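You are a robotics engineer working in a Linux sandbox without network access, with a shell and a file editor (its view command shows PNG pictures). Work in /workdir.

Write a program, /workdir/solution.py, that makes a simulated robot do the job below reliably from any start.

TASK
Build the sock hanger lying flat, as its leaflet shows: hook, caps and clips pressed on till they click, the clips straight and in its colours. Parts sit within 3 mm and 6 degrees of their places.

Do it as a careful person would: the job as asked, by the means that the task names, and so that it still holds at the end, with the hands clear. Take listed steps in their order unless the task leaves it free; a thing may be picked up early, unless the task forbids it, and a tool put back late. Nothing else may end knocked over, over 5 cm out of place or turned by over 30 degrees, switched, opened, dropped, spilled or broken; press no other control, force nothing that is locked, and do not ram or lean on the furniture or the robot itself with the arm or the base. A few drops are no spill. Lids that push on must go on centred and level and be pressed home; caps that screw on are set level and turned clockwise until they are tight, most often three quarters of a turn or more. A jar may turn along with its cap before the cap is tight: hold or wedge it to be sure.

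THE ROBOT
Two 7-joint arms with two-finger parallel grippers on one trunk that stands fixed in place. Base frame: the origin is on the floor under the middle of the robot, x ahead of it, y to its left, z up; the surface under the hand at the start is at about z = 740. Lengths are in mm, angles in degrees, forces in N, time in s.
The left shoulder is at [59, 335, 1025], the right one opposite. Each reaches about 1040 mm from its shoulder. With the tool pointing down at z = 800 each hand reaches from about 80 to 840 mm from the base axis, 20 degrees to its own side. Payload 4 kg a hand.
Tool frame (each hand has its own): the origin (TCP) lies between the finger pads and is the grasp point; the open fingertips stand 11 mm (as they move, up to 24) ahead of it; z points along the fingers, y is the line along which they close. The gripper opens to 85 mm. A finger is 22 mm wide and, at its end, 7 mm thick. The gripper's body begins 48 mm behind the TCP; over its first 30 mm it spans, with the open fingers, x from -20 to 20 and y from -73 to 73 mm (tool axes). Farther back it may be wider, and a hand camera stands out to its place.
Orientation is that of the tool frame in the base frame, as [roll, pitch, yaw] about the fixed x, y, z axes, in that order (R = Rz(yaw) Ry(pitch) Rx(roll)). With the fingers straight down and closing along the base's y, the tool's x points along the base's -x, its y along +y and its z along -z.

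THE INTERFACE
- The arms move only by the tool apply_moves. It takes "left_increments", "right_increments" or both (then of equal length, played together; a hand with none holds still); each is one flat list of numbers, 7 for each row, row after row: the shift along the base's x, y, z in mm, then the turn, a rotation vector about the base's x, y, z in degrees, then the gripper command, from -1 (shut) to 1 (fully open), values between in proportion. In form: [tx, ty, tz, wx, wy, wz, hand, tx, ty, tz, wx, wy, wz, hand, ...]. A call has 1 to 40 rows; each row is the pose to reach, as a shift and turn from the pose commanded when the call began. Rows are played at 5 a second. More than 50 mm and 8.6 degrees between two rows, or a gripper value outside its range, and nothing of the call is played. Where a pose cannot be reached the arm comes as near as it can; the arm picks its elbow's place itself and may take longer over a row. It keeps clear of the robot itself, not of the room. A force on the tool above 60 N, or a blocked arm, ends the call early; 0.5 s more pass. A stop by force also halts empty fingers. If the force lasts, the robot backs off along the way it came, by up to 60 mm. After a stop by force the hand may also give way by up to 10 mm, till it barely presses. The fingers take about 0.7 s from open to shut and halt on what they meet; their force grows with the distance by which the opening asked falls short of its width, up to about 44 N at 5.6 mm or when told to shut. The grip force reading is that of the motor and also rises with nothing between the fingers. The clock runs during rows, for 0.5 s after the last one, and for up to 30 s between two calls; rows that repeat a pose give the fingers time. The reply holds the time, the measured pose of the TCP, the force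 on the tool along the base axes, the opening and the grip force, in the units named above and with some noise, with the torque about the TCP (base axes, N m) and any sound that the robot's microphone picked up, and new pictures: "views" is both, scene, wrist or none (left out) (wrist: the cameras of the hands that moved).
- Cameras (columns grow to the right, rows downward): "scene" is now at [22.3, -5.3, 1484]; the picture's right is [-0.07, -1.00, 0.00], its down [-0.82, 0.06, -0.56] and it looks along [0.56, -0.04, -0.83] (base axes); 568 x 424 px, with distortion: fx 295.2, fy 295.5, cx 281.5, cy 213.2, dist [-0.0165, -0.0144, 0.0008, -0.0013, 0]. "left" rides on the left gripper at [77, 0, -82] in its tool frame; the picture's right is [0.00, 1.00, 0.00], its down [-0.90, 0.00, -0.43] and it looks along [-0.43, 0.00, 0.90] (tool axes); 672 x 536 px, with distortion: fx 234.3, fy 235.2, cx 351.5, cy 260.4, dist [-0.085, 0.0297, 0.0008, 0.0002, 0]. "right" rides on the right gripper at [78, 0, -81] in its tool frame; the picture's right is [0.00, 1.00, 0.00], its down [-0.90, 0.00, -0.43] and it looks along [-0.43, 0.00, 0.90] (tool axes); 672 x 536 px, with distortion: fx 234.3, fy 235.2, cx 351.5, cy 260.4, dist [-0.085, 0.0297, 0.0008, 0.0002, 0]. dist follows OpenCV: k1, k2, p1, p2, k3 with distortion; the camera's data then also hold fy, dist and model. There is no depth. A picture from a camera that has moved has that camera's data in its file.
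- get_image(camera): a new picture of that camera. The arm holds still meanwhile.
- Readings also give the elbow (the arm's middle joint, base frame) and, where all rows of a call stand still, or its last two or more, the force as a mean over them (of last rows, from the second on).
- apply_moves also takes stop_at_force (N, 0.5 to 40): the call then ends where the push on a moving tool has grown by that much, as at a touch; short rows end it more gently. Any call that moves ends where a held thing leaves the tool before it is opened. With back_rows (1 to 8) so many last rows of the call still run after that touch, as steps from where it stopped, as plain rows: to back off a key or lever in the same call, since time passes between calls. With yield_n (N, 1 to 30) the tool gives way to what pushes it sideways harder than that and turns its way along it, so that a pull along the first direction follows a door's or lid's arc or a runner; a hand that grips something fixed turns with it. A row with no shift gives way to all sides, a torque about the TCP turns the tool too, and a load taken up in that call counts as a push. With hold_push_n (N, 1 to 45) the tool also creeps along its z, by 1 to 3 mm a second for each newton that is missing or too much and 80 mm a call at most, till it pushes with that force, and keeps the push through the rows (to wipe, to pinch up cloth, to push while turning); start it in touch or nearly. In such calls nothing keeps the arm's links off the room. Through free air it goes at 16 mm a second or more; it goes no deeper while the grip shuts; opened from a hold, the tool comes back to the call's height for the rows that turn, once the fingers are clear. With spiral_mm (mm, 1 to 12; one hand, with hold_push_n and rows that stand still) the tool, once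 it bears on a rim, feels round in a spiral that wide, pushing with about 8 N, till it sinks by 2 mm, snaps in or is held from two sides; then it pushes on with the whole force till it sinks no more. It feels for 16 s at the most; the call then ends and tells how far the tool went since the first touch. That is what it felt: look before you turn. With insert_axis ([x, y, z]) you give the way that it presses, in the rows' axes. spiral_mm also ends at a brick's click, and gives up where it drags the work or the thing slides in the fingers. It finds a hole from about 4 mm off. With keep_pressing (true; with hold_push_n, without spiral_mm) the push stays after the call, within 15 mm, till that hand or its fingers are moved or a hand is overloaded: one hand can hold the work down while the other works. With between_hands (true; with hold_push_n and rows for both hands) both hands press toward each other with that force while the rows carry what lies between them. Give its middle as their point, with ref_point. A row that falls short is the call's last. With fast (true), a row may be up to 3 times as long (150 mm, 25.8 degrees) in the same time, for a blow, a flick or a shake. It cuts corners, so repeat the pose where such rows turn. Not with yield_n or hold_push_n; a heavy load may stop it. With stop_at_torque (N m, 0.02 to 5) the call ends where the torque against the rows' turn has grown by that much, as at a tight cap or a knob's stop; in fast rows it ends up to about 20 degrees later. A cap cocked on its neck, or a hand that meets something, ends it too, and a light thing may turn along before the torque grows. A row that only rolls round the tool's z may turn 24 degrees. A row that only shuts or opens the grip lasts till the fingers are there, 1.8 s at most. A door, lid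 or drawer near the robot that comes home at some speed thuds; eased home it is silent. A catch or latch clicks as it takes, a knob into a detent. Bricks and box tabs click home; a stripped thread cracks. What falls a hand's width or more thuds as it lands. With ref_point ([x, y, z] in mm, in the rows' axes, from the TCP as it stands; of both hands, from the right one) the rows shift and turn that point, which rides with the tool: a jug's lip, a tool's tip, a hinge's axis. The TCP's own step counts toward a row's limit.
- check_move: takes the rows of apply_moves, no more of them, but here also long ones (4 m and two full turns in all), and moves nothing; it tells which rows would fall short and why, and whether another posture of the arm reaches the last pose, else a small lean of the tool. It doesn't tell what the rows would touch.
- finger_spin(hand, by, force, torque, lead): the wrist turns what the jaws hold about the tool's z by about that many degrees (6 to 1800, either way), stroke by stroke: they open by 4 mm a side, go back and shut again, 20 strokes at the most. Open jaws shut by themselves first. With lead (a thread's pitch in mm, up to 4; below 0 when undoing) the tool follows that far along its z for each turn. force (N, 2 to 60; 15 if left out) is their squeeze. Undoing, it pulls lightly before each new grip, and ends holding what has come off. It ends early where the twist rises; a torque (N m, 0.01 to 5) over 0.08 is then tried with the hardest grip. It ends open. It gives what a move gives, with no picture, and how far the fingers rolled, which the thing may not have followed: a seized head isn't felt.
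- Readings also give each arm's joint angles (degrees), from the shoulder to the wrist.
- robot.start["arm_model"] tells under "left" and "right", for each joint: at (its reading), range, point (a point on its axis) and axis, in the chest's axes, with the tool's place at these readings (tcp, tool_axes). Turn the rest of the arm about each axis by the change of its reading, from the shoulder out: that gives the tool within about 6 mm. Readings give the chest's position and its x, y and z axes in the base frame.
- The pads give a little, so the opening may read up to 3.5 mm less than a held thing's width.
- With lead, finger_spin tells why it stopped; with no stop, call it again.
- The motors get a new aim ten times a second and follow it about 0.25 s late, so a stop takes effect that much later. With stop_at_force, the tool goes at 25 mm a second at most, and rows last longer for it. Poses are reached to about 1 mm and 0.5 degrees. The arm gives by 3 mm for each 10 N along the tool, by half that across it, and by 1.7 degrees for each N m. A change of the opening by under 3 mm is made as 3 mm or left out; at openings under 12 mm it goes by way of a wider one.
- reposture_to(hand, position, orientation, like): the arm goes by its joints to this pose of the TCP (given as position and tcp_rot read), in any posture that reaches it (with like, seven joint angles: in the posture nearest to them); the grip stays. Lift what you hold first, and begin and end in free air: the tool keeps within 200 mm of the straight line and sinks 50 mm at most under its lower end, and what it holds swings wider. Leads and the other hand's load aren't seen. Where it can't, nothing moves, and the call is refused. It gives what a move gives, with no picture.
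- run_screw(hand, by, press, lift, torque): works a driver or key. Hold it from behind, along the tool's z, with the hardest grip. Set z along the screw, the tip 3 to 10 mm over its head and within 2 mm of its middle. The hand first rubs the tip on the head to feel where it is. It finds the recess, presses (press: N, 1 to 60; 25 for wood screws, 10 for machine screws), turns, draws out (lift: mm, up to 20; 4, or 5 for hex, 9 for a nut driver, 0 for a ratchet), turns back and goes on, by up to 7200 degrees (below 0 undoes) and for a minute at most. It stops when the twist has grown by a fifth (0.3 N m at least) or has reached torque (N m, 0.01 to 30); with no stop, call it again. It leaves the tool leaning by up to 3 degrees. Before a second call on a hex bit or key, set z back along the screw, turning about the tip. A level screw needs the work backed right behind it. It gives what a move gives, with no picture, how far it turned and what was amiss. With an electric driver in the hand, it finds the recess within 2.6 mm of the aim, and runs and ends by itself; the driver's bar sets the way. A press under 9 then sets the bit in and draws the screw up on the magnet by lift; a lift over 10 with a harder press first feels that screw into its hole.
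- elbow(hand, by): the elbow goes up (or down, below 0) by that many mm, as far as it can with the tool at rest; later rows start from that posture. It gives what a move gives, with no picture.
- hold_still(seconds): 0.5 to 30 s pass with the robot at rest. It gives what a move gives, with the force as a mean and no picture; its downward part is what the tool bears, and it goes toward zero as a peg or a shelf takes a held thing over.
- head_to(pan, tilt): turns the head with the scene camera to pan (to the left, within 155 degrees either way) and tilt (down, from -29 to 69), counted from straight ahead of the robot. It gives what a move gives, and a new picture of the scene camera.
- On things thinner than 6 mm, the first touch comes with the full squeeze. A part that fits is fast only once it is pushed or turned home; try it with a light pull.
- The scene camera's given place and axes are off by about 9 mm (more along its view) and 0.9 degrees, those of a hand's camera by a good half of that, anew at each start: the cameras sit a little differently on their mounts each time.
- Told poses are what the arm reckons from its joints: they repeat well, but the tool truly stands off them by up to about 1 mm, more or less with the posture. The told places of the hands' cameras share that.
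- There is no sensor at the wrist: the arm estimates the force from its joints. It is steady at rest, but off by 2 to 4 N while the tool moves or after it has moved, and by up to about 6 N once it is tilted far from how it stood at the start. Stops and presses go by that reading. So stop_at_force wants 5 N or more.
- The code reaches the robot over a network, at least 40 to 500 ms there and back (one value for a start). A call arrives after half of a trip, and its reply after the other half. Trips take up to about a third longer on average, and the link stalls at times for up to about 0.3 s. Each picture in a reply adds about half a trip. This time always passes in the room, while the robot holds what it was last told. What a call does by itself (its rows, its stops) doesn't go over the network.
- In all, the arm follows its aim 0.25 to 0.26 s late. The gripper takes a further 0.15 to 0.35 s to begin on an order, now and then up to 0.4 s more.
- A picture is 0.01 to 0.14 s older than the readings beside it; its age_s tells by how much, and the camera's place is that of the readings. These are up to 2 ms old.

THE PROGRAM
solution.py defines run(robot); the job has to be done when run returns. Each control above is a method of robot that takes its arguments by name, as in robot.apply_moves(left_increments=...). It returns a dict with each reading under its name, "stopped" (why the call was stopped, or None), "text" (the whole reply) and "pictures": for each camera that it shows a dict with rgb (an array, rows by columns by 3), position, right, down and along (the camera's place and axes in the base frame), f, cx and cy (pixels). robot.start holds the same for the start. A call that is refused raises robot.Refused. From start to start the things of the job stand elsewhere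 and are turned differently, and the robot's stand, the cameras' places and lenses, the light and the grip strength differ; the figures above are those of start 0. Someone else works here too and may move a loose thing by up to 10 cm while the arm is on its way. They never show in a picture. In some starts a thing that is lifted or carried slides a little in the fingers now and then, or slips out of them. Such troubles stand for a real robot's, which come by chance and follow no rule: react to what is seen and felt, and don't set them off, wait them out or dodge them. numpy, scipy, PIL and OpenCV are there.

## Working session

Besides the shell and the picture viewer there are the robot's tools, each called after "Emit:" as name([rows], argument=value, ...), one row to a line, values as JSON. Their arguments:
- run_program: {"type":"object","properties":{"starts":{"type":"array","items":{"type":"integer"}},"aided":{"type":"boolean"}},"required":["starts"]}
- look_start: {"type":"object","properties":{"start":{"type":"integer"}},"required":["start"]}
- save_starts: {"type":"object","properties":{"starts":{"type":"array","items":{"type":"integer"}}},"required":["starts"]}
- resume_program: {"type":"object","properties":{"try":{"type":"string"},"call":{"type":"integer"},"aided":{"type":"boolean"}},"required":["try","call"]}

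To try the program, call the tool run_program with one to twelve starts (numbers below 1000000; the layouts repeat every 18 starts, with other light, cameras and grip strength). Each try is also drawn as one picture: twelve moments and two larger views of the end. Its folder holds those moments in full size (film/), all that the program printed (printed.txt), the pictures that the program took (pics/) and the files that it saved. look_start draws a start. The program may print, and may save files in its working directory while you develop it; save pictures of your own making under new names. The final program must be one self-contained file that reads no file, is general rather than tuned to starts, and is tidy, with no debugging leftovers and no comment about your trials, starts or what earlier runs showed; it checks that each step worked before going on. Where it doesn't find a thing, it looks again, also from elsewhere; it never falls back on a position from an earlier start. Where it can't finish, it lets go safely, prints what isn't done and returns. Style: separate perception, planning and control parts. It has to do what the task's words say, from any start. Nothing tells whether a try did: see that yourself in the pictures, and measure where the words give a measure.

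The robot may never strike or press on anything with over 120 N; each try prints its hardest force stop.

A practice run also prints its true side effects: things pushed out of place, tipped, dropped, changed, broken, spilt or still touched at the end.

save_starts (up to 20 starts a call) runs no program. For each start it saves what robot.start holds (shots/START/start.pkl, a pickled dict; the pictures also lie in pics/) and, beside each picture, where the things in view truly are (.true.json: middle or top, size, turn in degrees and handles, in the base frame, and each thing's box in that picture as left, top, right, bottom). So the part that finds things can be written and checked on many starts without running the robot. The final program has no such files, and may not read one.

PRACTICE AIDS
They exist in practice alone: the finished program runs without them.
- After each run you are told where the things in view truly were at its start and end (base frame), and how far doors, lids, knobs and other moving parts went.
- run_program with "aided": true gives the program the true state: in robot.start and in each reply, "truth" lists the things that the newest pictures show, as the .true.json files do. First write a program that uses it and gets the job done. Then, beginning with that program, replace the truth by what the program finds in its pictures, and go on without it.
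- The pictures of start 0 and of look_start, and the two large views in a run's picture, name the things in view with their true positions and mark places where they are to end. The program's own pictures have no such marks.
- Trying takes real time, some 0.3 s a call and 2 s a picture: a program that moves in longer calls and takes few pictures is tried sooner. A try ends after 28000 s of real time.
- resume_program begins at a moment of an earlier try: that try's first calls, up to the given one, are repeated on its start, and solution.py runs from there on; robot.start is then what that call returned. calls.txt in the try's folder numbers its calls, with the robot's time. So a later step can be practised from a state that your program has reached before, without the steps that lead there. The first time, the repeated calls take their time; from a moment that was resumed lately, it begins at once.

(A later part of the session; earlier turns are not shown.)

View /workdir/v/s1.png

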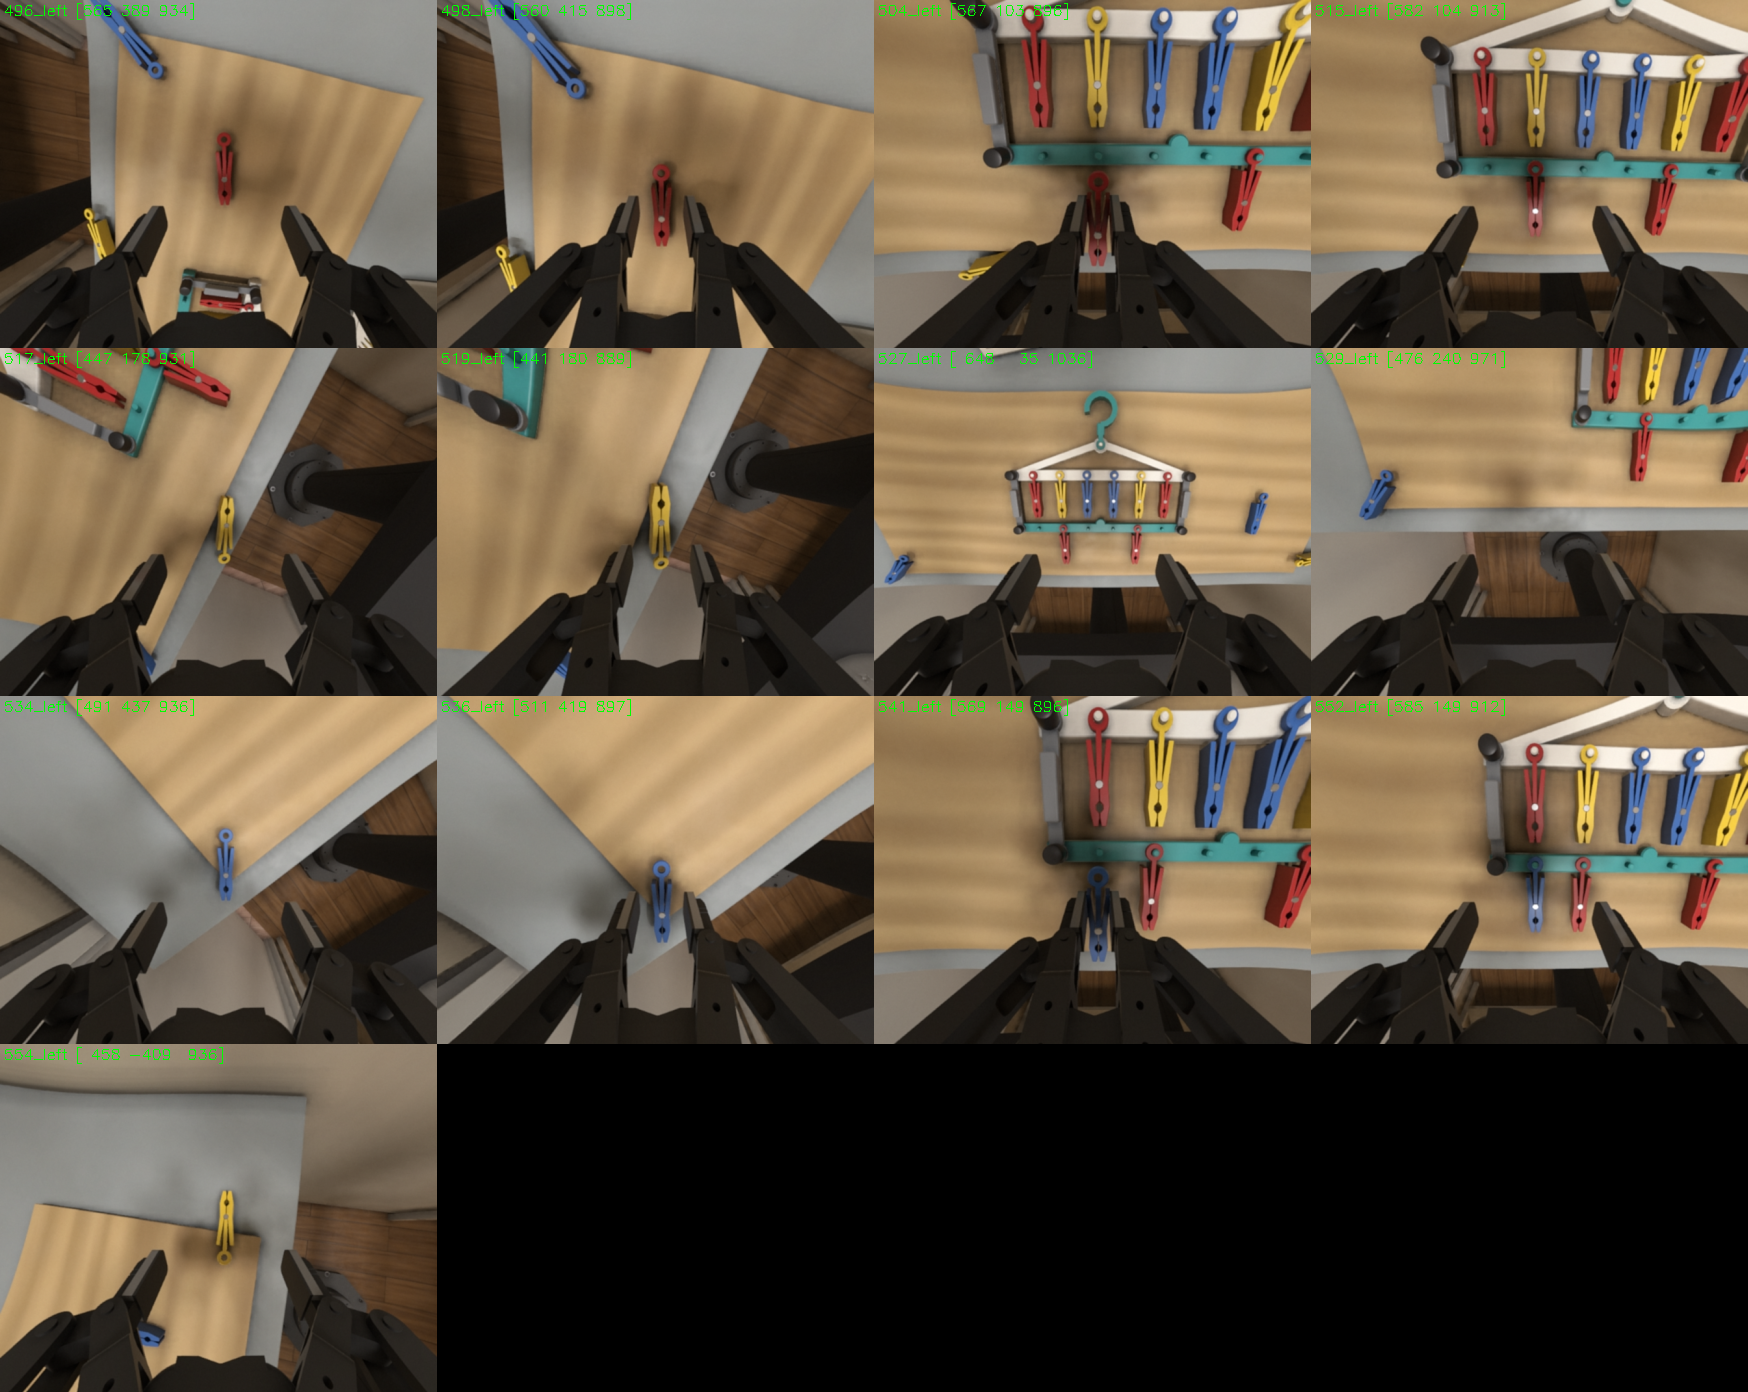

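```bash
cd /workdir && wc -l src/*.py && cat src/64_handler.py
```

```text
    94 src/00_head.py
   202 src/10_parts.py
   264 src/20_view.py
   149 src/24_layout.py
   334 src/26_find.py
   248 src/30_scene.py
   244 src/40_kinematics.py
   566 src/44_plan.py
   169 src/60_arm.py
   183 src/62_scout.py
   294 src/64_handler.py
   152 src/70_job.py
  2899 total


# ======================================================================================
# Control: handling the parts
# ======================================================================================

PIN_DEPTH = 8.0  # how far a part goes down its pin


class Handler:
    """Picks parts up, lays them down, mounts and straightens them with the working arm."""

    def __init__(self, arms, scene):
        self.arms, self.scene = arms, scene

    @property
    def arm(self):
        return self.arms.working

    def rise(self):
        self.arm.move(self.arm.raised(self.arm.pose, self.scene.level), row_shift=15)

    def check_load(self, view):
        """Sees how the held part really lies in the fingers. Returns whether that is plain."""
        arm = self.arm
        part = find_held(view, arm.held)
        if part.score > 0.45:
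            arm.grasp.grip = inverse(arm.pose) @ part.pose
        return part.score > 0.45

    def grip(self, grasp):
        """Comes down round a part and shuts the fingers on it."""
        arm, part, above = self.arm, grasp.part, shift(z=24 + grasp.sink) @ grasp.tool
        arm.opening = grasp.opening
        arm.go(arm.raised(above, self.scene.level), above, then=[grasp.tool])
        if part.failures < 2 and not is_still_there(arm.look(), part):
            raise Trouble(f'the {part.name} has moved')
        short = arm.lower(shift(z=grasp.sink) @ grasp.tool, 4)
        if short > 2:  # the force reading errs in motion, so a touch counts only if it comes again
            arm.move(shift(z=4) @ arm.pose)
            short = arm.lower(shift(z=grasp.sink) @ grasp.tool, 2)
        if short < 2 and grasp.sink > 0.5:
            arm.set_opening(grasp.width + SNUG_GAP)
            short = arm.lower(grasp.tool, 2) / 2
        if short > 2:
            raise Trouble(f'the fingers met something at the {part.name}')
        arm.set_opening(0)
        if not grasp.holds(arm.width) or arm.width > grasp.opening - 2:
            raise Trouble(f'the fingers missed the {part.name}')

    def pick(self, grasp):
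        arm, scene, part = self.arm, self.scene, grasp.part
        part.misses, part.tried = part.misses + 1, (*part.tried, grasp.tool)
        self.grip(grasp)
        missed_by = inverse(grasp.tool) @ arm.pose
        grasp.grip = shift(0, missed_by[1, 3], 0) @ inverse(missed_by) @ grasp.grip
        if part.kind not in FACES and scene.relief(scene.built()).crowds(part):
            self.ease_off_work(grasp)
        arm.grasp = grasp
        scene.take(part)
        arm.move(shift(z=8) @ arm.pose, arm.raised(arm.pose, scene.level), row_shift=20)

    def ease_off_work(self, grasp):
        """Lifts a part that lies by the hanger a little, and puts it back if the hanger comes along."""
        arm, scene, part, start = self.arm, self.scene, grasp.part, self.arm.pose
        arm.move(shift(z=20) @ start, row_shift=5)
        if scene.work_lies_still(arm.look(), replace(part, pose=arm.pose @ grasp.grip)):
            return
        arm.lower(start, 3)
        self.let_go()
        if part.slot:  # it was pressed home, though not heard
            scene.fill(part.slot, part)
        raise Trouble(f'the {part.name} is caught on the hanger')

    def nudge(self, plan):
        """Slides a part along under the shut fingertips."""
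        arm, part, above = self.arm, plan.part, shift(z=14) @ plan.tool
        part.nudges, part.misses, self.scene.fresh = part.nudges + 1, 0, []
        arm.opening = 0
        arm.go(arm.raised(above, self.scene.level), above, then=[plan.tool])
        if arm.lower(shift(z=-12) @ plan.tool, 2) > 1:
            arm.play(arm.rows([arm.pose, shift(*plan.stroke) @ arm.pose], 4), hold_push_n=TOUCH_FORCE)
            part.pose = shift(*plan.stroke) @ part.pose
        self.rise()

    def move_work(self, plan):
        """Lifts the hanger off whatever lies within it, and sets it down elsewhere."""
        arm, scene, lift = self.arm, self.scene, shift(z=REMOVAL_HEIGHT)
        start, goal = plan.grasp.tool, plan.motion @ plan.grasp.tool
        arm.go(lift @ start, then=[start, lift @ start, lift @ goal, goal])
        self.grip(plan.grasp)
        arm.move(lift @ start, lift @ goal, shift(z=20) @ goal, row_shift=12)
        arm.lower(goal, 3)
        for rail in scene.rails:
            rail.pose = plan.motion @ rail.pose
        for part in scene.loose:
            part.misses = part.nudges = part.failures = 0
        self.let_go()

    def let_go(self, gap=RELEASE_GAP):
        """Opens the fingers a little, and draws them back and up; one that lies under the part slides out level."""
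        arm = self.arm
        arm.set_opening(arm.width + gap)
        arm.grasp = None
        backward = -arm.pose[:3, 2]
        if lies_sideways(arm.pose):
            goals = [shift(z=2.5) @ arm.pose, shift(*26 * backward[:2], 4) @ arm.pose]
        else:
            goals = [shift(*22 * backward if backward[2] < 0.85 else 14 * UP) @ arm.pose]
        arm.move(*goals, arm.raised(goals[-1], self.scene.level), row_shift=15)

    def lay_down(self, target):
        """Carries the held part to a pose on the board and lets it go there."""
        arm, scene, grasp = self.arm, self.scene, self.arm.grasp
        part, handling, tool = grasp.part, grasp.handling, target @ inverse(grasp.grip)
        over, landed = arm.raised(tool, scene.level), handling.landing(part.kind, target, scene.level)
        if over[2, 3] > arm.pose[2, 3] + 12:
            arm.try_going(at_height(arm.pose, over[2, 3]))
        arm.go(over, then=[tool])
        view = arm.look()
        self.check_load(view)
        part.pose = arm.held.pose
        scene.observe(view, apply(landed, MIDDLES[part.kind]), 100, arm.held)
        if scene.obstacles(part).space(apply(landed, CLOUDS[part.kind])).min() < 3:
            raise Trouble(f'something lies where the {part.name} was to go')
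        tool = let_go_at(grasp, target, scene.level) @ inverse(grasp.grip)
        arm.move(shift(z=22) @ tool)
        arm.lower(shift(z=-5 * lies_sideways(tool)) @ tool, 4)
        part.pose, part.rest = handling.landing(part.kind, arm.held.pose, scene.level), handling.rest
        part.doubted = False
        scene.loose.append(part)
        scene.fresh, scene.passed_on = [], part
        self.let_go(handling.gap)

    def thread(self, start, goal, tries):
        """Lowers an eye from just above its pin to well down it. Returns whether it went on."""
        arm, search = self.arm, PinSearch()
        for _ in range(tries):
            offset = shift(*search.next_offset())
            arm.settle(offset @ start)
            if arm.lower(offset @ goal, 1.5) < 0.62 * (start[2, 3] - goal[2, 3] - 3):
                return True
            search.missed(place_of(arm.pose) - place_of(start))
            arm.move(shift(z=start[2, 3] - arm.pose[2, 3] + 1) @ arm.pose)
        return False

    def thread_link(self, slot, tries):
        """Tilts the link onto the bar's pin first, then draws the bar along till the frame's pin fits too."""
        arm, scene = self.arm, self.scene
        seat, tool = scene.place(slot), inverse(arm.grasp.grip)
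        pin = apply(scene.bar.pose, [0, slot.seat[1, 3], END_PIN_TOP])
        tilted = turn(z=heading(seat)) @ turn(y=-5) @ shift(RAIL_SPACING / 2)
        start, goal = (shift(*pin + height * UP) @ tilted @ tool for height in (3, -5.5))
        arm.move(shift(z=6) @ start, row_shift=20)
        if not self.thread(start, goal, tries):
            return False
        pin = apply(seat, [-RAIL_SPACING / 2, 0, pin[2] - seat[2, 3] - 5.5])
        if not self.thread(shift(*pin) @ tilted @ tool, shift(z=0.5) @ seat @ tool, 2 * tries):
            return False
        arm.lower(at_height(arm.pose, (seat @ tool)[2, 3]), 1.5)
        return True

    def bring_onto_pin(self, slot):
        """Holds the part beside its pin, sees where both are, and threads it."""
        arm, scene, intended = self.arm, self.scene, self.arm.grasp.grip
        rails = [scene.frame, scene.bar] if slot.kind == 'link' else [scene.rail(slot.base)]
        for tries in (3, 5, 8):
            hover = hover_pose(slot, scene.place(slot)) @ inverse(arm.grasp.grip)
            arm.go(arm.raised(hover, scene.level), hover, then=[scene.place(slot) @ inverse(arm.grasp.grip)])
            view = arm.look()
            if not self.check_load(view) or slope(inverse(intended) @ arm.grasp.grip) > MOST_SAG[slot.kind]:
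                raise Trouble(f'the part for {slot.name} is held badly')
            if min([scene.track(view, rail, arm.held) for rail in rails]) < 0.5:
                raise Trouble('the work has moved')
            seat = scene.place(slot) @ inverse(arm.grasp.grip)
            lowest = shift(z=4 if slot.kind == 'hook' else 0) @ seat
            if headroom(scene.obstacles(None), lowest, hand_points(arm.width, arm.width + RELEASE_GAP, -1)) < 0:
                raise Trouble(f'the fingers have no room at {slot.name}')
            if slot.kind == 'link':
                done = self.thread_link(slot, tries)
            else:
                arm.move(at_height(seat, hover[2, 3]), row_shift=20)
                done = self.thread(shift(z=PIN_DEPTH + 3) @ seat, seat, tries)
            if done:
                return
            self.rise()
        raise Trouble(f"the pin for {slot.name} wasn't found")

    def look_at_seat(self, slot):
        """A picture of the part under the hand, and how that lies in its place: None if it isn't seen there."""
        self.arm.set_opening(FULL_OPENING)
        view = self.arm.look()
        if self.scene.track(view, self.scene.rail(slot.base)) < 0.5:
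            raise Trouble('the work has moved')
        return view, self.scene.seat_error(view, slot)

    def hover_over(self, slot, holds):
        """Brings either hand over a part. Returns the first of the holds that it can take from there."""
        scene = self.scene
        relief = scene.relief([part for part in scene.others(None) if part.slot is not slot])
        for hold, arm in itertools.product(holds, self.arms):
            tool, straight = scene.swung(slot) @ hold.tool, scene.place(slot) @ hold.tool
            if headroom(relief, tool, hand_points(hold.opening, hold.opening, 1)) > 0 and arm.reach.allows(tool, 30):
                if self.arms.use(arm.side).try_going(arm.raised(tool, scene.level), then=[tool, straight]):
                    return hold
        raise Trouble(f'neither hand gets at {slot.name}')

    def press_with_fingertips(self, slot):
        """Presses a part that sits on its pin with the shut fingertips. It swivels only till then."""
        while True:
            hold = self.hover_over(slot, pressing_holds(slot.kind))
            error = self.look_at_seat(slot)[1]
            if error is None or np.hypot(*error[:2, 3]) > 3:
                raise Trouble(f"the part for {slot.name} isn't on its pin")
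            if slot.kind == 'cap' or abs(slot.askew) < STRAIGHT[slot.kind] or slot.turns >= MOST_TURNS:
                break
            self.straighten(slot)
        arm, place = self.arm, self.scene.swung(slot)
        arm.clicked = False
        arm.set_opening(0)
        arm.settle(shift(z=12) @ place @ hold.tool)
        if arm.lower(shift(z=-3) @ place @ hold.tool, 1.5) < 7:
            arm.press(apply(place, hold.point))

    def straighten(self, slot):
        """Grips a part that sits on its pin as it lies, and turns it straight."""
        scene, slot.turns = self.scene, slot.turns + 1
        hold = self.hover_over(slot, squaring_holds(slot.kind))
        self.look_at_seat(slot)
        arm, tool = self.arm, scene.swung(slot) @ hold.tool
        arm.set_opening(hold.opening)
        arm.settle(shift(z=18) @ tool)
        if arm.lower(tool, 3) > 2:
            raise Trouble(f'the fingers met something at {slot.name}')
        arm.set_opening(0)
        arm.move(at_height(scene.place(slot) @ hold.tool, arm.pose[2, 3]), row_shift=3)
        slot.askew = 0.0
        if slot.kind == 'link':
            scene.bar.pose = scene.place(scene.slot_of('bar'))
        self.let_go()

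    def press_home(self, part):
        """Presses a part that sits on its pin till it clicks, and checks it."""
        slot, part.presses = part.slot, part.presses + 1
        self.press_with_fingertips(slot)
        if not self.arm.clicked:
            raise Trouble(f"{slot.name} didn't click")
        self.scene.fill(slot, part)
        self.rise()
        self.look_at_seat(slot)

    def mount(self, slot):
        """Brings the held part onto its pin, presses it home and checks it."""
        arm, scene, part = self.arm, self.scene, self.arm.grasp.part
        arm.clicked = False
        self.bring_onto_pin(slot)
        if slot.kind in ('cap', 'clip'):
            arm.lower(at_height(arm.pose, (scene.place(slot) @ inverse(arm.grasp.grip))[2, 3] - 2), 1.5)
            arm.press((place_of(scene.place(slot)) + place_of(arm.pose)) / 2)
        part.pose, part.slot, slot.askew = scene.place(slot), slot, 0.0
        scene.loose.append(part)
        if arm.clicked:
            scene.fill(slot, part)
        self.let_go()
        if slot.kind == 'link':
            view, error = self.look_at_seat(slot)
            if not scene.lies_on_pins(view, slot, error):
                raise Trouble(f"{slot.name} doesn't lie on its pins")
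            scene.fill(slot, part)
        elif slot.filled:
            self.look_at_seat(slot)
        else:
            self.press_home(part)

    def free_hand(self):
        """After trouble: lifts the hand clear, and finds out whether it still holds its part."""
        arm, scene = self.arm, self.scene
        if arm.grasp:
            arm.set_opening(0)
        if arm.grasp and not arm.grasp.holds(arm.width):
            scene.loose += [scene.frame] * (arm.grasp.part is scene.frame)
            arm.grasp = None
        if not arm.grasp and arm.opening == 0 and arm.width > 2:
            arm.set_opening(arm.width + RELEASE_GAP)
        with suppress(Trouble):
            self.rise()

    def set_down(self):
        """Lowers whatever is held till it touches, and lets it go."""
        arm = self.arm
        if arm.grasp:
            underside = apply(arm.held.pose, HULLS[arm.held.kind])[:, 2].min()
            arm.lower(shift(z=self.scene.level - BOARD_THICKNESS - underside) @ arm.pose, 4)
            self.let_go()
```

```bash
cd /workdir && cat src/70_job.py
```

```text
# ======================================================================================
# Control: the job
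# ======================================================================================

MOST_TROUBLES, MOST_STEPS, MOST_INSPECTIONS = 25, 250, 6
BUILDING_SLACK = 4.0  # till the hanger is complete, its links may lie so many times more askew


class Builder:
    """Looks, plans and acts, one part at a time, till the hanger is built."""

    def __init__(self, robot, arms, scout):
        self.refusal, self.arms, self.scout, self.scene = robot.Refused, arms, scout, scout.scene
        self.planner = Planner(self.scene, {arm.side: arm.reach for arm in arms})
        self.handler = Handler(arms, self.scene)
        self.part = None  # the one being dealt with
        self.errors, self.inspections = None, 0  # how the parts of the built hanger lay when last seen

    def search(self, slots):
        names = {f'{slot.colour} {slot.kind}' for slot in slots}
        known = [part for part in self.scene.loose if part.name in names]
        for part in known:
            part.failures, part.misses = part.failures + 1, 0
        if not self.scout.search([part.middle for part in known],
                                 lambda: self.planner.next_plan(slots, self.arms.working.side)):
            raise Trouble(f'no {" or ".join(sorted(names))} can be found and taken')

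    def advance(self, slots):
        """Takes one step toward filling the slots."""
        scene, planner = self.scene, self.planner
        for part in scene.loose:
            if part.kind == slots[0].kind and part.kind in FACES and planner.in_place(part):
                self.part = part
                return scene.fill(slots[0], part) if part in scene.fresh else self.scout.look_at(part, part.yaw + 90)
        plan = planner.next_plan(slots, self.arms.working.side)
        if plan is None:
            return self.search(slots)
        if isinstance(plan, Removal):
            return self.move_work()
        link = planner.link_to_turn(BUILDING_SLACK)
        if link and isinstance(plan, Plan) and plan.slot:
            return self.square(link)
        self.part = plan.part
        if plan.side != self.arms.working.side or self.part not in scene.fresh:
            self.arms.use(plan.side)
            return self.scout.look_at(self.part, heading(plan.tool @ DOWN))
        if isinstance(plan, Nudge):
            return self.handler.nudge(plan)
        self.handler.pick(plan.grasp)
        return self.handler.mount(plan.slot) if plan.slot else self.handler.lay_down(plan.target)

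    def move_work(self):
        """Takes the hanger to its new site, if a fresh look shows that to be clear."""
        self.scout.review()
        self.scout.review_site(self.planner.site)
        plan = self.planner.make_room(both_sides(self.arms.working.side))
        if isinstance(plan, Removal):
            self.planner.site = None
            self.arms.use(plan.side)
            self.handler.move_work(plan)
            self.scout.review()

    def square(self, link):
        self.handler.straighten(link)
        self.scout.review()

    def touch_up(self):
        """Inspects the built hanger and squares it if need be. Returns whether nothing more is to be done."""
        self.errors = self.scout.inspect()
        link = self.planner.link_to_turn(1 + 0.25 * self.inspections)
        self.inspections += 1
        if link is None or self.inspections >= MOST_INSPECTIONS:
            return True
        self.square(link)
        return False

    def recover(self, attempt):
        """After trouble: lays down what is held, and looks again at all that may have changed."""
        scene, arm = self.scene, self.arms.working
        below = np.r_[arm.pose[:2, 3], scene.level]
        self.handler.free_hand()
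        if attempt > 1:
            arm.go_upright(arm.reach.neutral)
        if attempt > 3:
            self.handler.set_down()
        if arm.grasp:
            self.handler.lay_down(self.planner.resting_place(arm.grasp, arm.side))
        self.scout.review()
        self.arms.use(arm.side)
        self.scout.look_around(below, 230, 170)
        scene.fresh = []

    def step(self):
        """Does the next thing. Returns whether the job is finished."""
        self.part = self.planner.part_to_press()
        if self.part:
            self.handler.press_home(self.part)
            return False
        for rail in self.planner.strayed_rails():
            self.scene.loosen(rail)
        slots = self.scene.next_slots()
        if not slots:
            return self.touch_up()
        self.advance(slots)
        return False

    def build(self):
        troubles, in_a_row = 0, 0
        for _ in range(MOST_STEPS):
            try:
                if in_a_row:
                    self.recover(in_a_row)
                    in_a_row = 0
                if self.step():
                    return
            except (Trouble, self.refusal) as trouble:
                troubles, in_a_row = troubles + 1, in_a_row + 1
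                print(f'Trouble: {trouble}')
                if troubles > MOST_TROUBLES:
                    raise Trouble('too much went wrong') from trouble
                if self.part:
                    self.part.failures += 1
                    self.part.doubted = bool(self.arms.working.grasp) or self.part.failures > 1
                    self.part = None
        raise Trouble('the job makes no headway')

    def undone(self):
        if self.scene.next_slots():
            return [slot.name for slot in self.scene.slots if not slot.filled]
        if self.errors is None:
            return ['the final check']
        return [f'the straight seat of {slot.name}' for slot, error in self.errors.items() if not sits_well(error)]


def run(robot):
    arms = Arms(robot)
    scout = Scout(arms)
    try:
        scout.explore()
    except (Trouble, robot.Refused) as trouble:
        print(f'Stopped: {trouble}\nNot done: the whole hanger')
        return
    builder = Builder(robot, arms, scout)
    for stage in (builder.build, builder.handler.set_down, builder.handler.free_hand, arms.park):
        try:
            stage()
        except (Trouble, robot.Refused) as trouble:
            print(f'Stopped: {trouble}')
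    undone = builder.undone()
    print('Not done: ' + ', '.join(undone) if undone else 'The sock hanger is built.')
```

```bash
cd /workdir && cat src/60_arm.py src/62_scout.py
```

```text
# ======================================================================================
# Control: one arm
# ======================================================================================

PRESS_FORCES, TOUCH_FORCE, LET_UP_FORCE = (32, 45), 8, 2


class Arm:
    """Moves one arm, and keeps track of what it reads and holds."""

    def __init__(self, robot, side):
        self.robot, self.side, self.camera = robot, side, Camera()
        self.kinematics = Kinematics(robot.start, side)
        self.reach = Reach(self.kinematics, side)
        self.clicked, self.grasp = False, None
        self.read(robot.start)
        self.aim, self.opening = self.pose, FULL_OPENING

    def read(self, reply):
        self.pose = shift(*reply[self.side + '_position'])
        self.pose[:3, :3] = Rotation.from_euler('xyz', reply[self.side + '_tcp_rot'], degrees=True).as_matrix()
        self.joints = np.array(reply[self.side + '_joint angles'], float)
        self.width = reply[self.side + '_width']
        self.clicked |= any(sound in str(reply.get('heard')) for sound in ('snap', 'click'))

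    @property
    def held(self):
        """The part in the fingers, where it is now."""
        return self.grasp and replace(self.grasp.part, pose=self.pose @ self.grasp.grip)

    def look(self):
        return View(self.robot.get_image(camera=self.side)['pictures'][self.side], self.camera, self.pose, self.width)

    def play(self, poses, **options):
        """Plays poses as rows. Returns why the arm stopped early, or None."""
        grip = float(np.clip(2 * self.opening / FULL_OPENING - 1, -1, 1))
        stopped = None
        while poses and not stopped:
            rows = []
            for pose in poses[:40]:
                twist = rotation_vector(pose @ inverse(self.aim))
                if rows and np.linalg.norm(twist) > 165:
                    break
                rows.append([*(pose[:3, 3] - self.aim[:3, 3]), *twist, grip])
            reply = self.robot.apply_moves(**{self.side + '_increments': np.ravel(rows).tolist()}, **options)
            self.read(reply)
            self.aim, poses = poses[len(rows) - 1], poses[len(rows):]
            stopped = reply['stopped'] or ('out of reach' if 'out of reach' in reply['text'] else None)
        # The next rows count from here, which makes up for the arm's steady lag but not for its scatter.
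        self.aim = self.pose if stopped or 'hold_push_n' in options else halfway(self.aim, self.pose)
        return stopped

    def rows(self, goals, row_shift=ROW_SHIFT):
        """Poses through the goals; the arm dwells at each, so that it cuts no corner."""
        poses, joints = [self.aim], self.joints
        for goal in goals:
            leg = self.kinematics.path(joints, poses[-1], goal, row_shift)
            poses += leg + [goal] * (1 if goal is goals[-1] else 2)
            for pose in leg if goal is not goals[-1] else ():
                followed = self.kinematics.follow(joints, pose)
                joints = joints if followed is None else followed
        return poses[1:]

    def check(self, stopped):
        if self.grasp and not self.grasp.holds(self.width):
            raise Trouble(f'the {self.grasp.part.name} has slipped out of the fingers')
        if stopped:
            raise Trouble(f'the {self.side} arm was stopped: {stopped}')

    def move(self, *goals, row_shift=ROW_SHIFT):
        """Goes straight through the goals in free air."""
        self.check(self.play(self.rows(goals, row_shift)))

    def reposture(self, pose, joints):
        angles = Rotation.from_matrix(pose[:3, :3]).as_euler('xyz', degrees=True)
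        self.read(self.robot.reposture_to(hand=self.side, position=pose[:3, 3].tolist(), orientation=angles.tolist(),
                                          like=joints.tolist()))
        self.aim = self.pose

    def try_going(self, *goals, then=()):
        """Goes to the goals by a way that leaves the arm able to go on. Returns whether there is one."""
        load = apply(self.grasp.grip, HULLS[self.grasp.part.kind][::4]) if self.grasp else np.zeros((0, 3))
        route = self.reach.route(self.joints, list(goals), list(then), load)
        for posture, leg in route or ():
            if posture is not None:
                self.reposture(self.pose, posture)
            self.move(*leg)
        return route is not None

    def go(self, *goals, then=()):
        if not self.try_going(*goals, then=then):
            raise Trouble(f'the {self.side} arm finds no way')

    def go_upright(self, pose):
        """Goes to a high pose by way of the neutral one, and ends with the elbow at its highest."""
        if not self.try_going(self.reach.neutral):  # where no way has room to spare, the shortest has to do
            self.play(self.rows([self.reach.neutral], 15))
        self.reposture(pose, self.kinematics.with_elbow_up(self.reach.postures[0], pose))

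    def raised(self, pose, level):
        """A pose, lifted till the hand and its load are clear of all that lies on the board."""
        points = hand_points(0, FULL_OPENING)
        if self.grasp:
            points = np.vstack([points, apply(self.grasp.grip, HULLS[self.grasp.part.kind])])
        return shift(z=max(0.0, level + CARRY_HEIGHT - apply(pose, points)[:, 2].min())) @ pose

    def set_opening(self, opening):
        self.opening = opening
        self.play([self.aim])

    def settle(self, goal):
        """Goes to a near pose, and once more from a little higher if it wasn't reached closely."""
        self.move(goal, row_shift=12)
        if distance(self.pose, goal) > 0.6:
            self.move(shift(z=4) @ goal, goal)

    def lower(self, goal, row_shift):
        """Goes toward a goal till something is touched. Returns how far above the goal the hand stays."""
        stopped = self.play(self.rows([goal], row_shift), stop_at_force=TOUCH_FORCE)
        self.check(None if stopped and 'force' in stopped else stopped)
        return self.pose[2, 3] - goal[2, 3]

    def press(self, point):
        """Pushes straight down at a point that the hand is touching, harder till it clicks, and lets up.

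        The arm bends aside under the load, so it is led against that bend: else it would drag the work along.
        Where it bends far, it counts as blocked at the end of a push and lets up by itself.
        """
        travel, twist = self.kinematics.give(self.joints, point - place_of(self.pose))
        axis, load = travel / np.linalg.norm(travel), TOUCH_FORCE / 2
        for force in (*PRESS_FORCES, LET_UP_FORCE):
            if force == load or self.clicked and force > load:
                continue
            rows = np.arange(max(8, (force - load) // 4)) + 1
            turns = np.outer(np.minimum(2 * rows / len(rows), 1), twist * (force - load) / -axis[2])
            poses = [turned_about(self.aim, place_of(self.aim), vector) for vector in turns]
            stopped = self.play(poses, hold_push_n=force, insert_axis=axis.tolist())
            if stopped and 'blocked' not in stopped:
                return
            load = LET_UP_FORCE if stopped else force


class Arms:
    """The two arms: one works while the other is parked."""

    def __init__(self, robot):
        self.both = {side: Arm(robot, side) for side in SIDES}
        self.working = self.both['right']

    def __iter__(self):
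        """The working arm, then the other."""
        return iter(sorted(self.both.values(), key=lambda arm: arm is not self.working))

    def set_room(self, **changes):
        for arm in self:
            arm.reach.set_room(**changes)

    def park(self):
        arm = self.working
        if distance(arm.pose, arm.reach.parking) > 5:
            arm.go_upright(arm.reach.parking)

    def use(self, side):
        if side != self.working.side:
            self.park()
            self.working = self.both[side]
        return self.working


# ======================================================================================
# Control: taking the cameras to where they see what is needed
# ======================================================================================

INSPECTION_STOPS = np.array([[85, 0, 0], [-40, 85, 0], [-40, -85, 0], [-125, -85, 0], [-125, 85, 0]])  # frame's axes


class Scout:
    """Builds up the scene and keeps it up to date."""

    def __init__(self, arms):
        self.arms, self.scene, self.searches = arms, None, 0

    def view_of(self, point, gap, yaws=(0,), pitch=12.0, roll=0.0, ray=-27.0):
        """A picture of a point by the working hand, or None if it can't get there."""
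        arm = self.arms.working
        arm.opening = FULL_OPENING
        for yaw in yaws:
            for pose in arm.reach.viewpoints(np.asarray(point, float), gap, yaw, pitch, roll, ray):
                if arm.try_going(arm.raised(pose, self.scene.level)):
                    return arm.look()
        return None

    def view_by_either(self, *arguments, **options):
        for arm in self.arms:
            self.arms.use(arm.side)
            view = self.view_of(*arguments, **options)
            if view:
                return view
        return None

    def find_workplace(self):
        for ahead, pitch in ((380, 20), (460, 35), (420, 5)):
            views = []
            for arm in self.arms:
                arm.go_upright(shift(ahead, 280 * arm.reach.outward, 1000) @ tool_axes(0, pitch))
                views.append(arm.look())
            board = find_board(views)
            if board is None:
                continue
            for view in views:
                view.camera.cast = measure_cast(view, board)
            frame = find_rail(views, board, 'frame', 'white')
            if frame is not None:
                return Scene(board, 40.0, frame)
        raise Trouble('the board with the frame is nowhere to be seen')

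    def survey(self, side):
        """Looks over one half of the table, and learns from the frame how that hand's camera sits."""
        scene, arm = self.scene, self.arms.use(side)
        outward, first_mount = arm.reach.outward, arm.camera.mount
        for _ in range(3):
            views = [self.view_of(apply(scene.board, [ahead, 280 * outward, 0]), 330, pitch=pitch, ray=-pitch)
                     for ahead, pitch in ((-30, 0), (70, 15))]
            views += [self.view_of(apply(scene.frame.pose, [25, 0, 10]), gap, [yaw * outward], 10, roll * outward, -10)
                      for gap, yaw, roll in ((250, -70, 0), (250, 60, 0), (220, 0, -25), (160, 0, 0), (300, 0, 0))]
            views = [view for view in views if view]
            frame, found = calibrate(views, scene.frame.pose)
            if found > 0.8:
                arm.camera.calibrated = True
                scene.frame.pose = frame
                return views
            arm.camera.mount = first_mount
            frame = find_rail(views[-1:], scene.board, 'frame', 'white')
            scene.frame.pose = scene.frame.pose if frame is None else frame
        raise Trouble(f"the {side} camera's pictures of the frame don't agree")

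    def read_leaflet(self):
        """Finds the leaflet and reads the clips' colours from it."""
        scene = self.scene
        for aside in (0, -120, 120):
            view = self.view_of(apply(scene.board, [190, aside, 0]), 260, pitch=18, ray=0)
            scene.leaflet = view and find_leaflet(view, scene.board)
            if scene.leaflet is None:
                continue
            self.arms.set_room(leaflet=scene.leaflet, leaflet_width=LEAFLET_WIDTH + 20)
            scene.observe(view, apply(scene.board, [190, aside, 0]), 250)
            plan = apply(scene.leaflet, on_leaflet(PLAN_MIDDLE, 30.0))
            for arm, gap in itertools.product(self.arms, (180, 160, 200)):
                self.arms.use(arm.side)
                view = self.view_of(plan, gap, [heading(scene.leaflet)], pitch=20, ray=5)
                leaflet = view and find_leaflet(view, scene.board)
                colours = leaflet is not None and read_colours(view, leaflet)
                if colours:
                    return colours
        raise Trouble("the leaflet can't be read")

    def explore(self):
        """Finds the board, the leaflet and the parts."""
        scene = self.scene = self.find_workplace()
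        self.arms.set_room(middle=scene.board[1, 3], half_width=TABLE_WIDTH / 2 - 10,
                           leaflet=scene.board @ shift(BOARD_DEPTH / 2 + 40, 0, -BOARD_THICKNESS))
        for arm, other in itertools.permutations(self.arms):
            arm.reach.set_room(other_hand=place_of(other.reach.parking) + [30, 0, 0])
        views, levels = [], []
        for side in SIDES:
            views += self.survey(side)
            levels.append(scene.frame.pose[2, 3] + FACE_SEEMS_LOWER)
        scene.board = level_fit(views, BOARD, 'wood', at_height(scene.board, np.mean(levels)), [10, 5, 3])[0]
        scene.rim = find_rim(views, scene.board)
        scene.frame.pose = at_height(scene.frame.pose, scene.level)
        scene.steps = building_steps(*self.read_leaflet())
        for view in views:
            height = view.pose[2, 3] - scene.level
            if height > 270:
                scene.observe(view, place_of(view.pose), 0.95 * height)
        scene.fresh = []

    def look_around(self, point, gap, radius, yaw=0.0):
        """Brings what is known around a point up to date. Returns the picture, or None."""
        scene, view = self.scene, self.view_of(point, gap, yaw + np.array([0, 45, -45, 90, -90, 180]))
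        if not view:
            return None
        if scene.relief(scene.built()).space(np.asarray(point)) < 25 and not scene.work_lies_still(view):
            raise Trouble('the work has moved')
        scene.observe(view, point, radius)
        return view

    def look_at(self, part, yaw):
        if part is self.scene.frame:
            self.review()
            self.scene.fresh = [part]
        elif not self.look_around(part.middle, 290 if part.kind == 'bar' else 185, 110, yaw):
            raise Trouble(f"the {part.name} can't be seen")

    def overviews(self, site):
        """Pictures from above of the hanger's site, each from elsewhere, and the point that they look at."""
        middle = apply(site, [-40, 0, 0])
        for gap, yaw in ((290, 0), (350, 30), (350, -30)):
            view = self.view_by_either(middle, gap, [yaw, yaw + 45, yaw - 45], pitch=10, ray=-18)
            if view:
                yield view, middle

    def review(self):
        """Looks at the whole work. If it has left its site, it is sought all over the board."""
        scene = self.scene
        for site in [scene.frame.pose] + [scene.board @ shift(x, y) for y in (0, 250, -250) for x in (140, 0)]:
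            for view, middle in self.overviews(site):
                if scene.locate_work(view):
                    if distance(scene.frame.pose, site) > 80:
                        raise Trouble('the work has moved far')
                    return scene.observe(view, middle, 240)
        raise Trouble("the work can't be found")

    def review_site(self, site):
        for view, middle in self.overviews(site):
            return self.scene.observe(view, middle, 240)
        raise Trouble("the new site can't be seen")

    def search(self, first_stops, is_enough):
        """Goes over the table, each time from elsewhere, till enough is known. Returns whether it is."""
        self.searches, self.scene.mirages = self.searches + 1, []
        stops = [apply(self.scene.board, [x, y, 0]) for y in (0, 220, 440, -220, -440) for x in (-120, 20, 170)]
        for point in first_stops + stops:
            self.arms.use(nearer_side(point))
            self.look_around(point, 250 - 25 * (self.searches % 3), 170, yaw=40 * (self.searches % 3 - 1))
            if is_enough():
                return True
        return False

    def inspect(self):
        """Looks closely at the built hanger. Returns how each part lies in its place: None if it isn't seen there."""
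        scene, errors, shears = self.scene, {}, []
        stops = apply(scene.frame.pose, INSPECTION_STOPS)
        nearest = {slot: np.argmin(np.linalg.norm(stops - apply(scene.place(slot), MIDDLES[slot.kind]), axis=1))
                   for slot in scene.slots if slot.kind not in FACES}
        for number, stop in enumerate(stops):
            view = self.view_by_either(stop, 200, heading(scene.frame.pose) + np.array([0, 30, -30]), ray=-12)
            slots = [slot for slot in nearest if nearest[slot] == number]
            found = {rail.kind: scene.track(view, rail) if view else 0.0 for rail in (scene.frame, scene.bar)}
            if min(found[slot.base] for slot in slots) < 0.5:
                raise Trouble('the work has moved')
            if min(found.values()) > 0.7 and any(slot.kind == 'link' for slot in slots):
                shears.append(scene.offset(scene.bar))
            errors.update({slot: scene.seat_error(view, slot) for slot in slots})
        if not shears:
            raise Trouble("the bar and the frame can't be seen together")
        bar = scene.slot_of('bar')
        errors[bar] = halfway(shears[0], shears[-1])
        scene.bar.pose = scene.place(bar) @ errors[bar]
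        return errors
```

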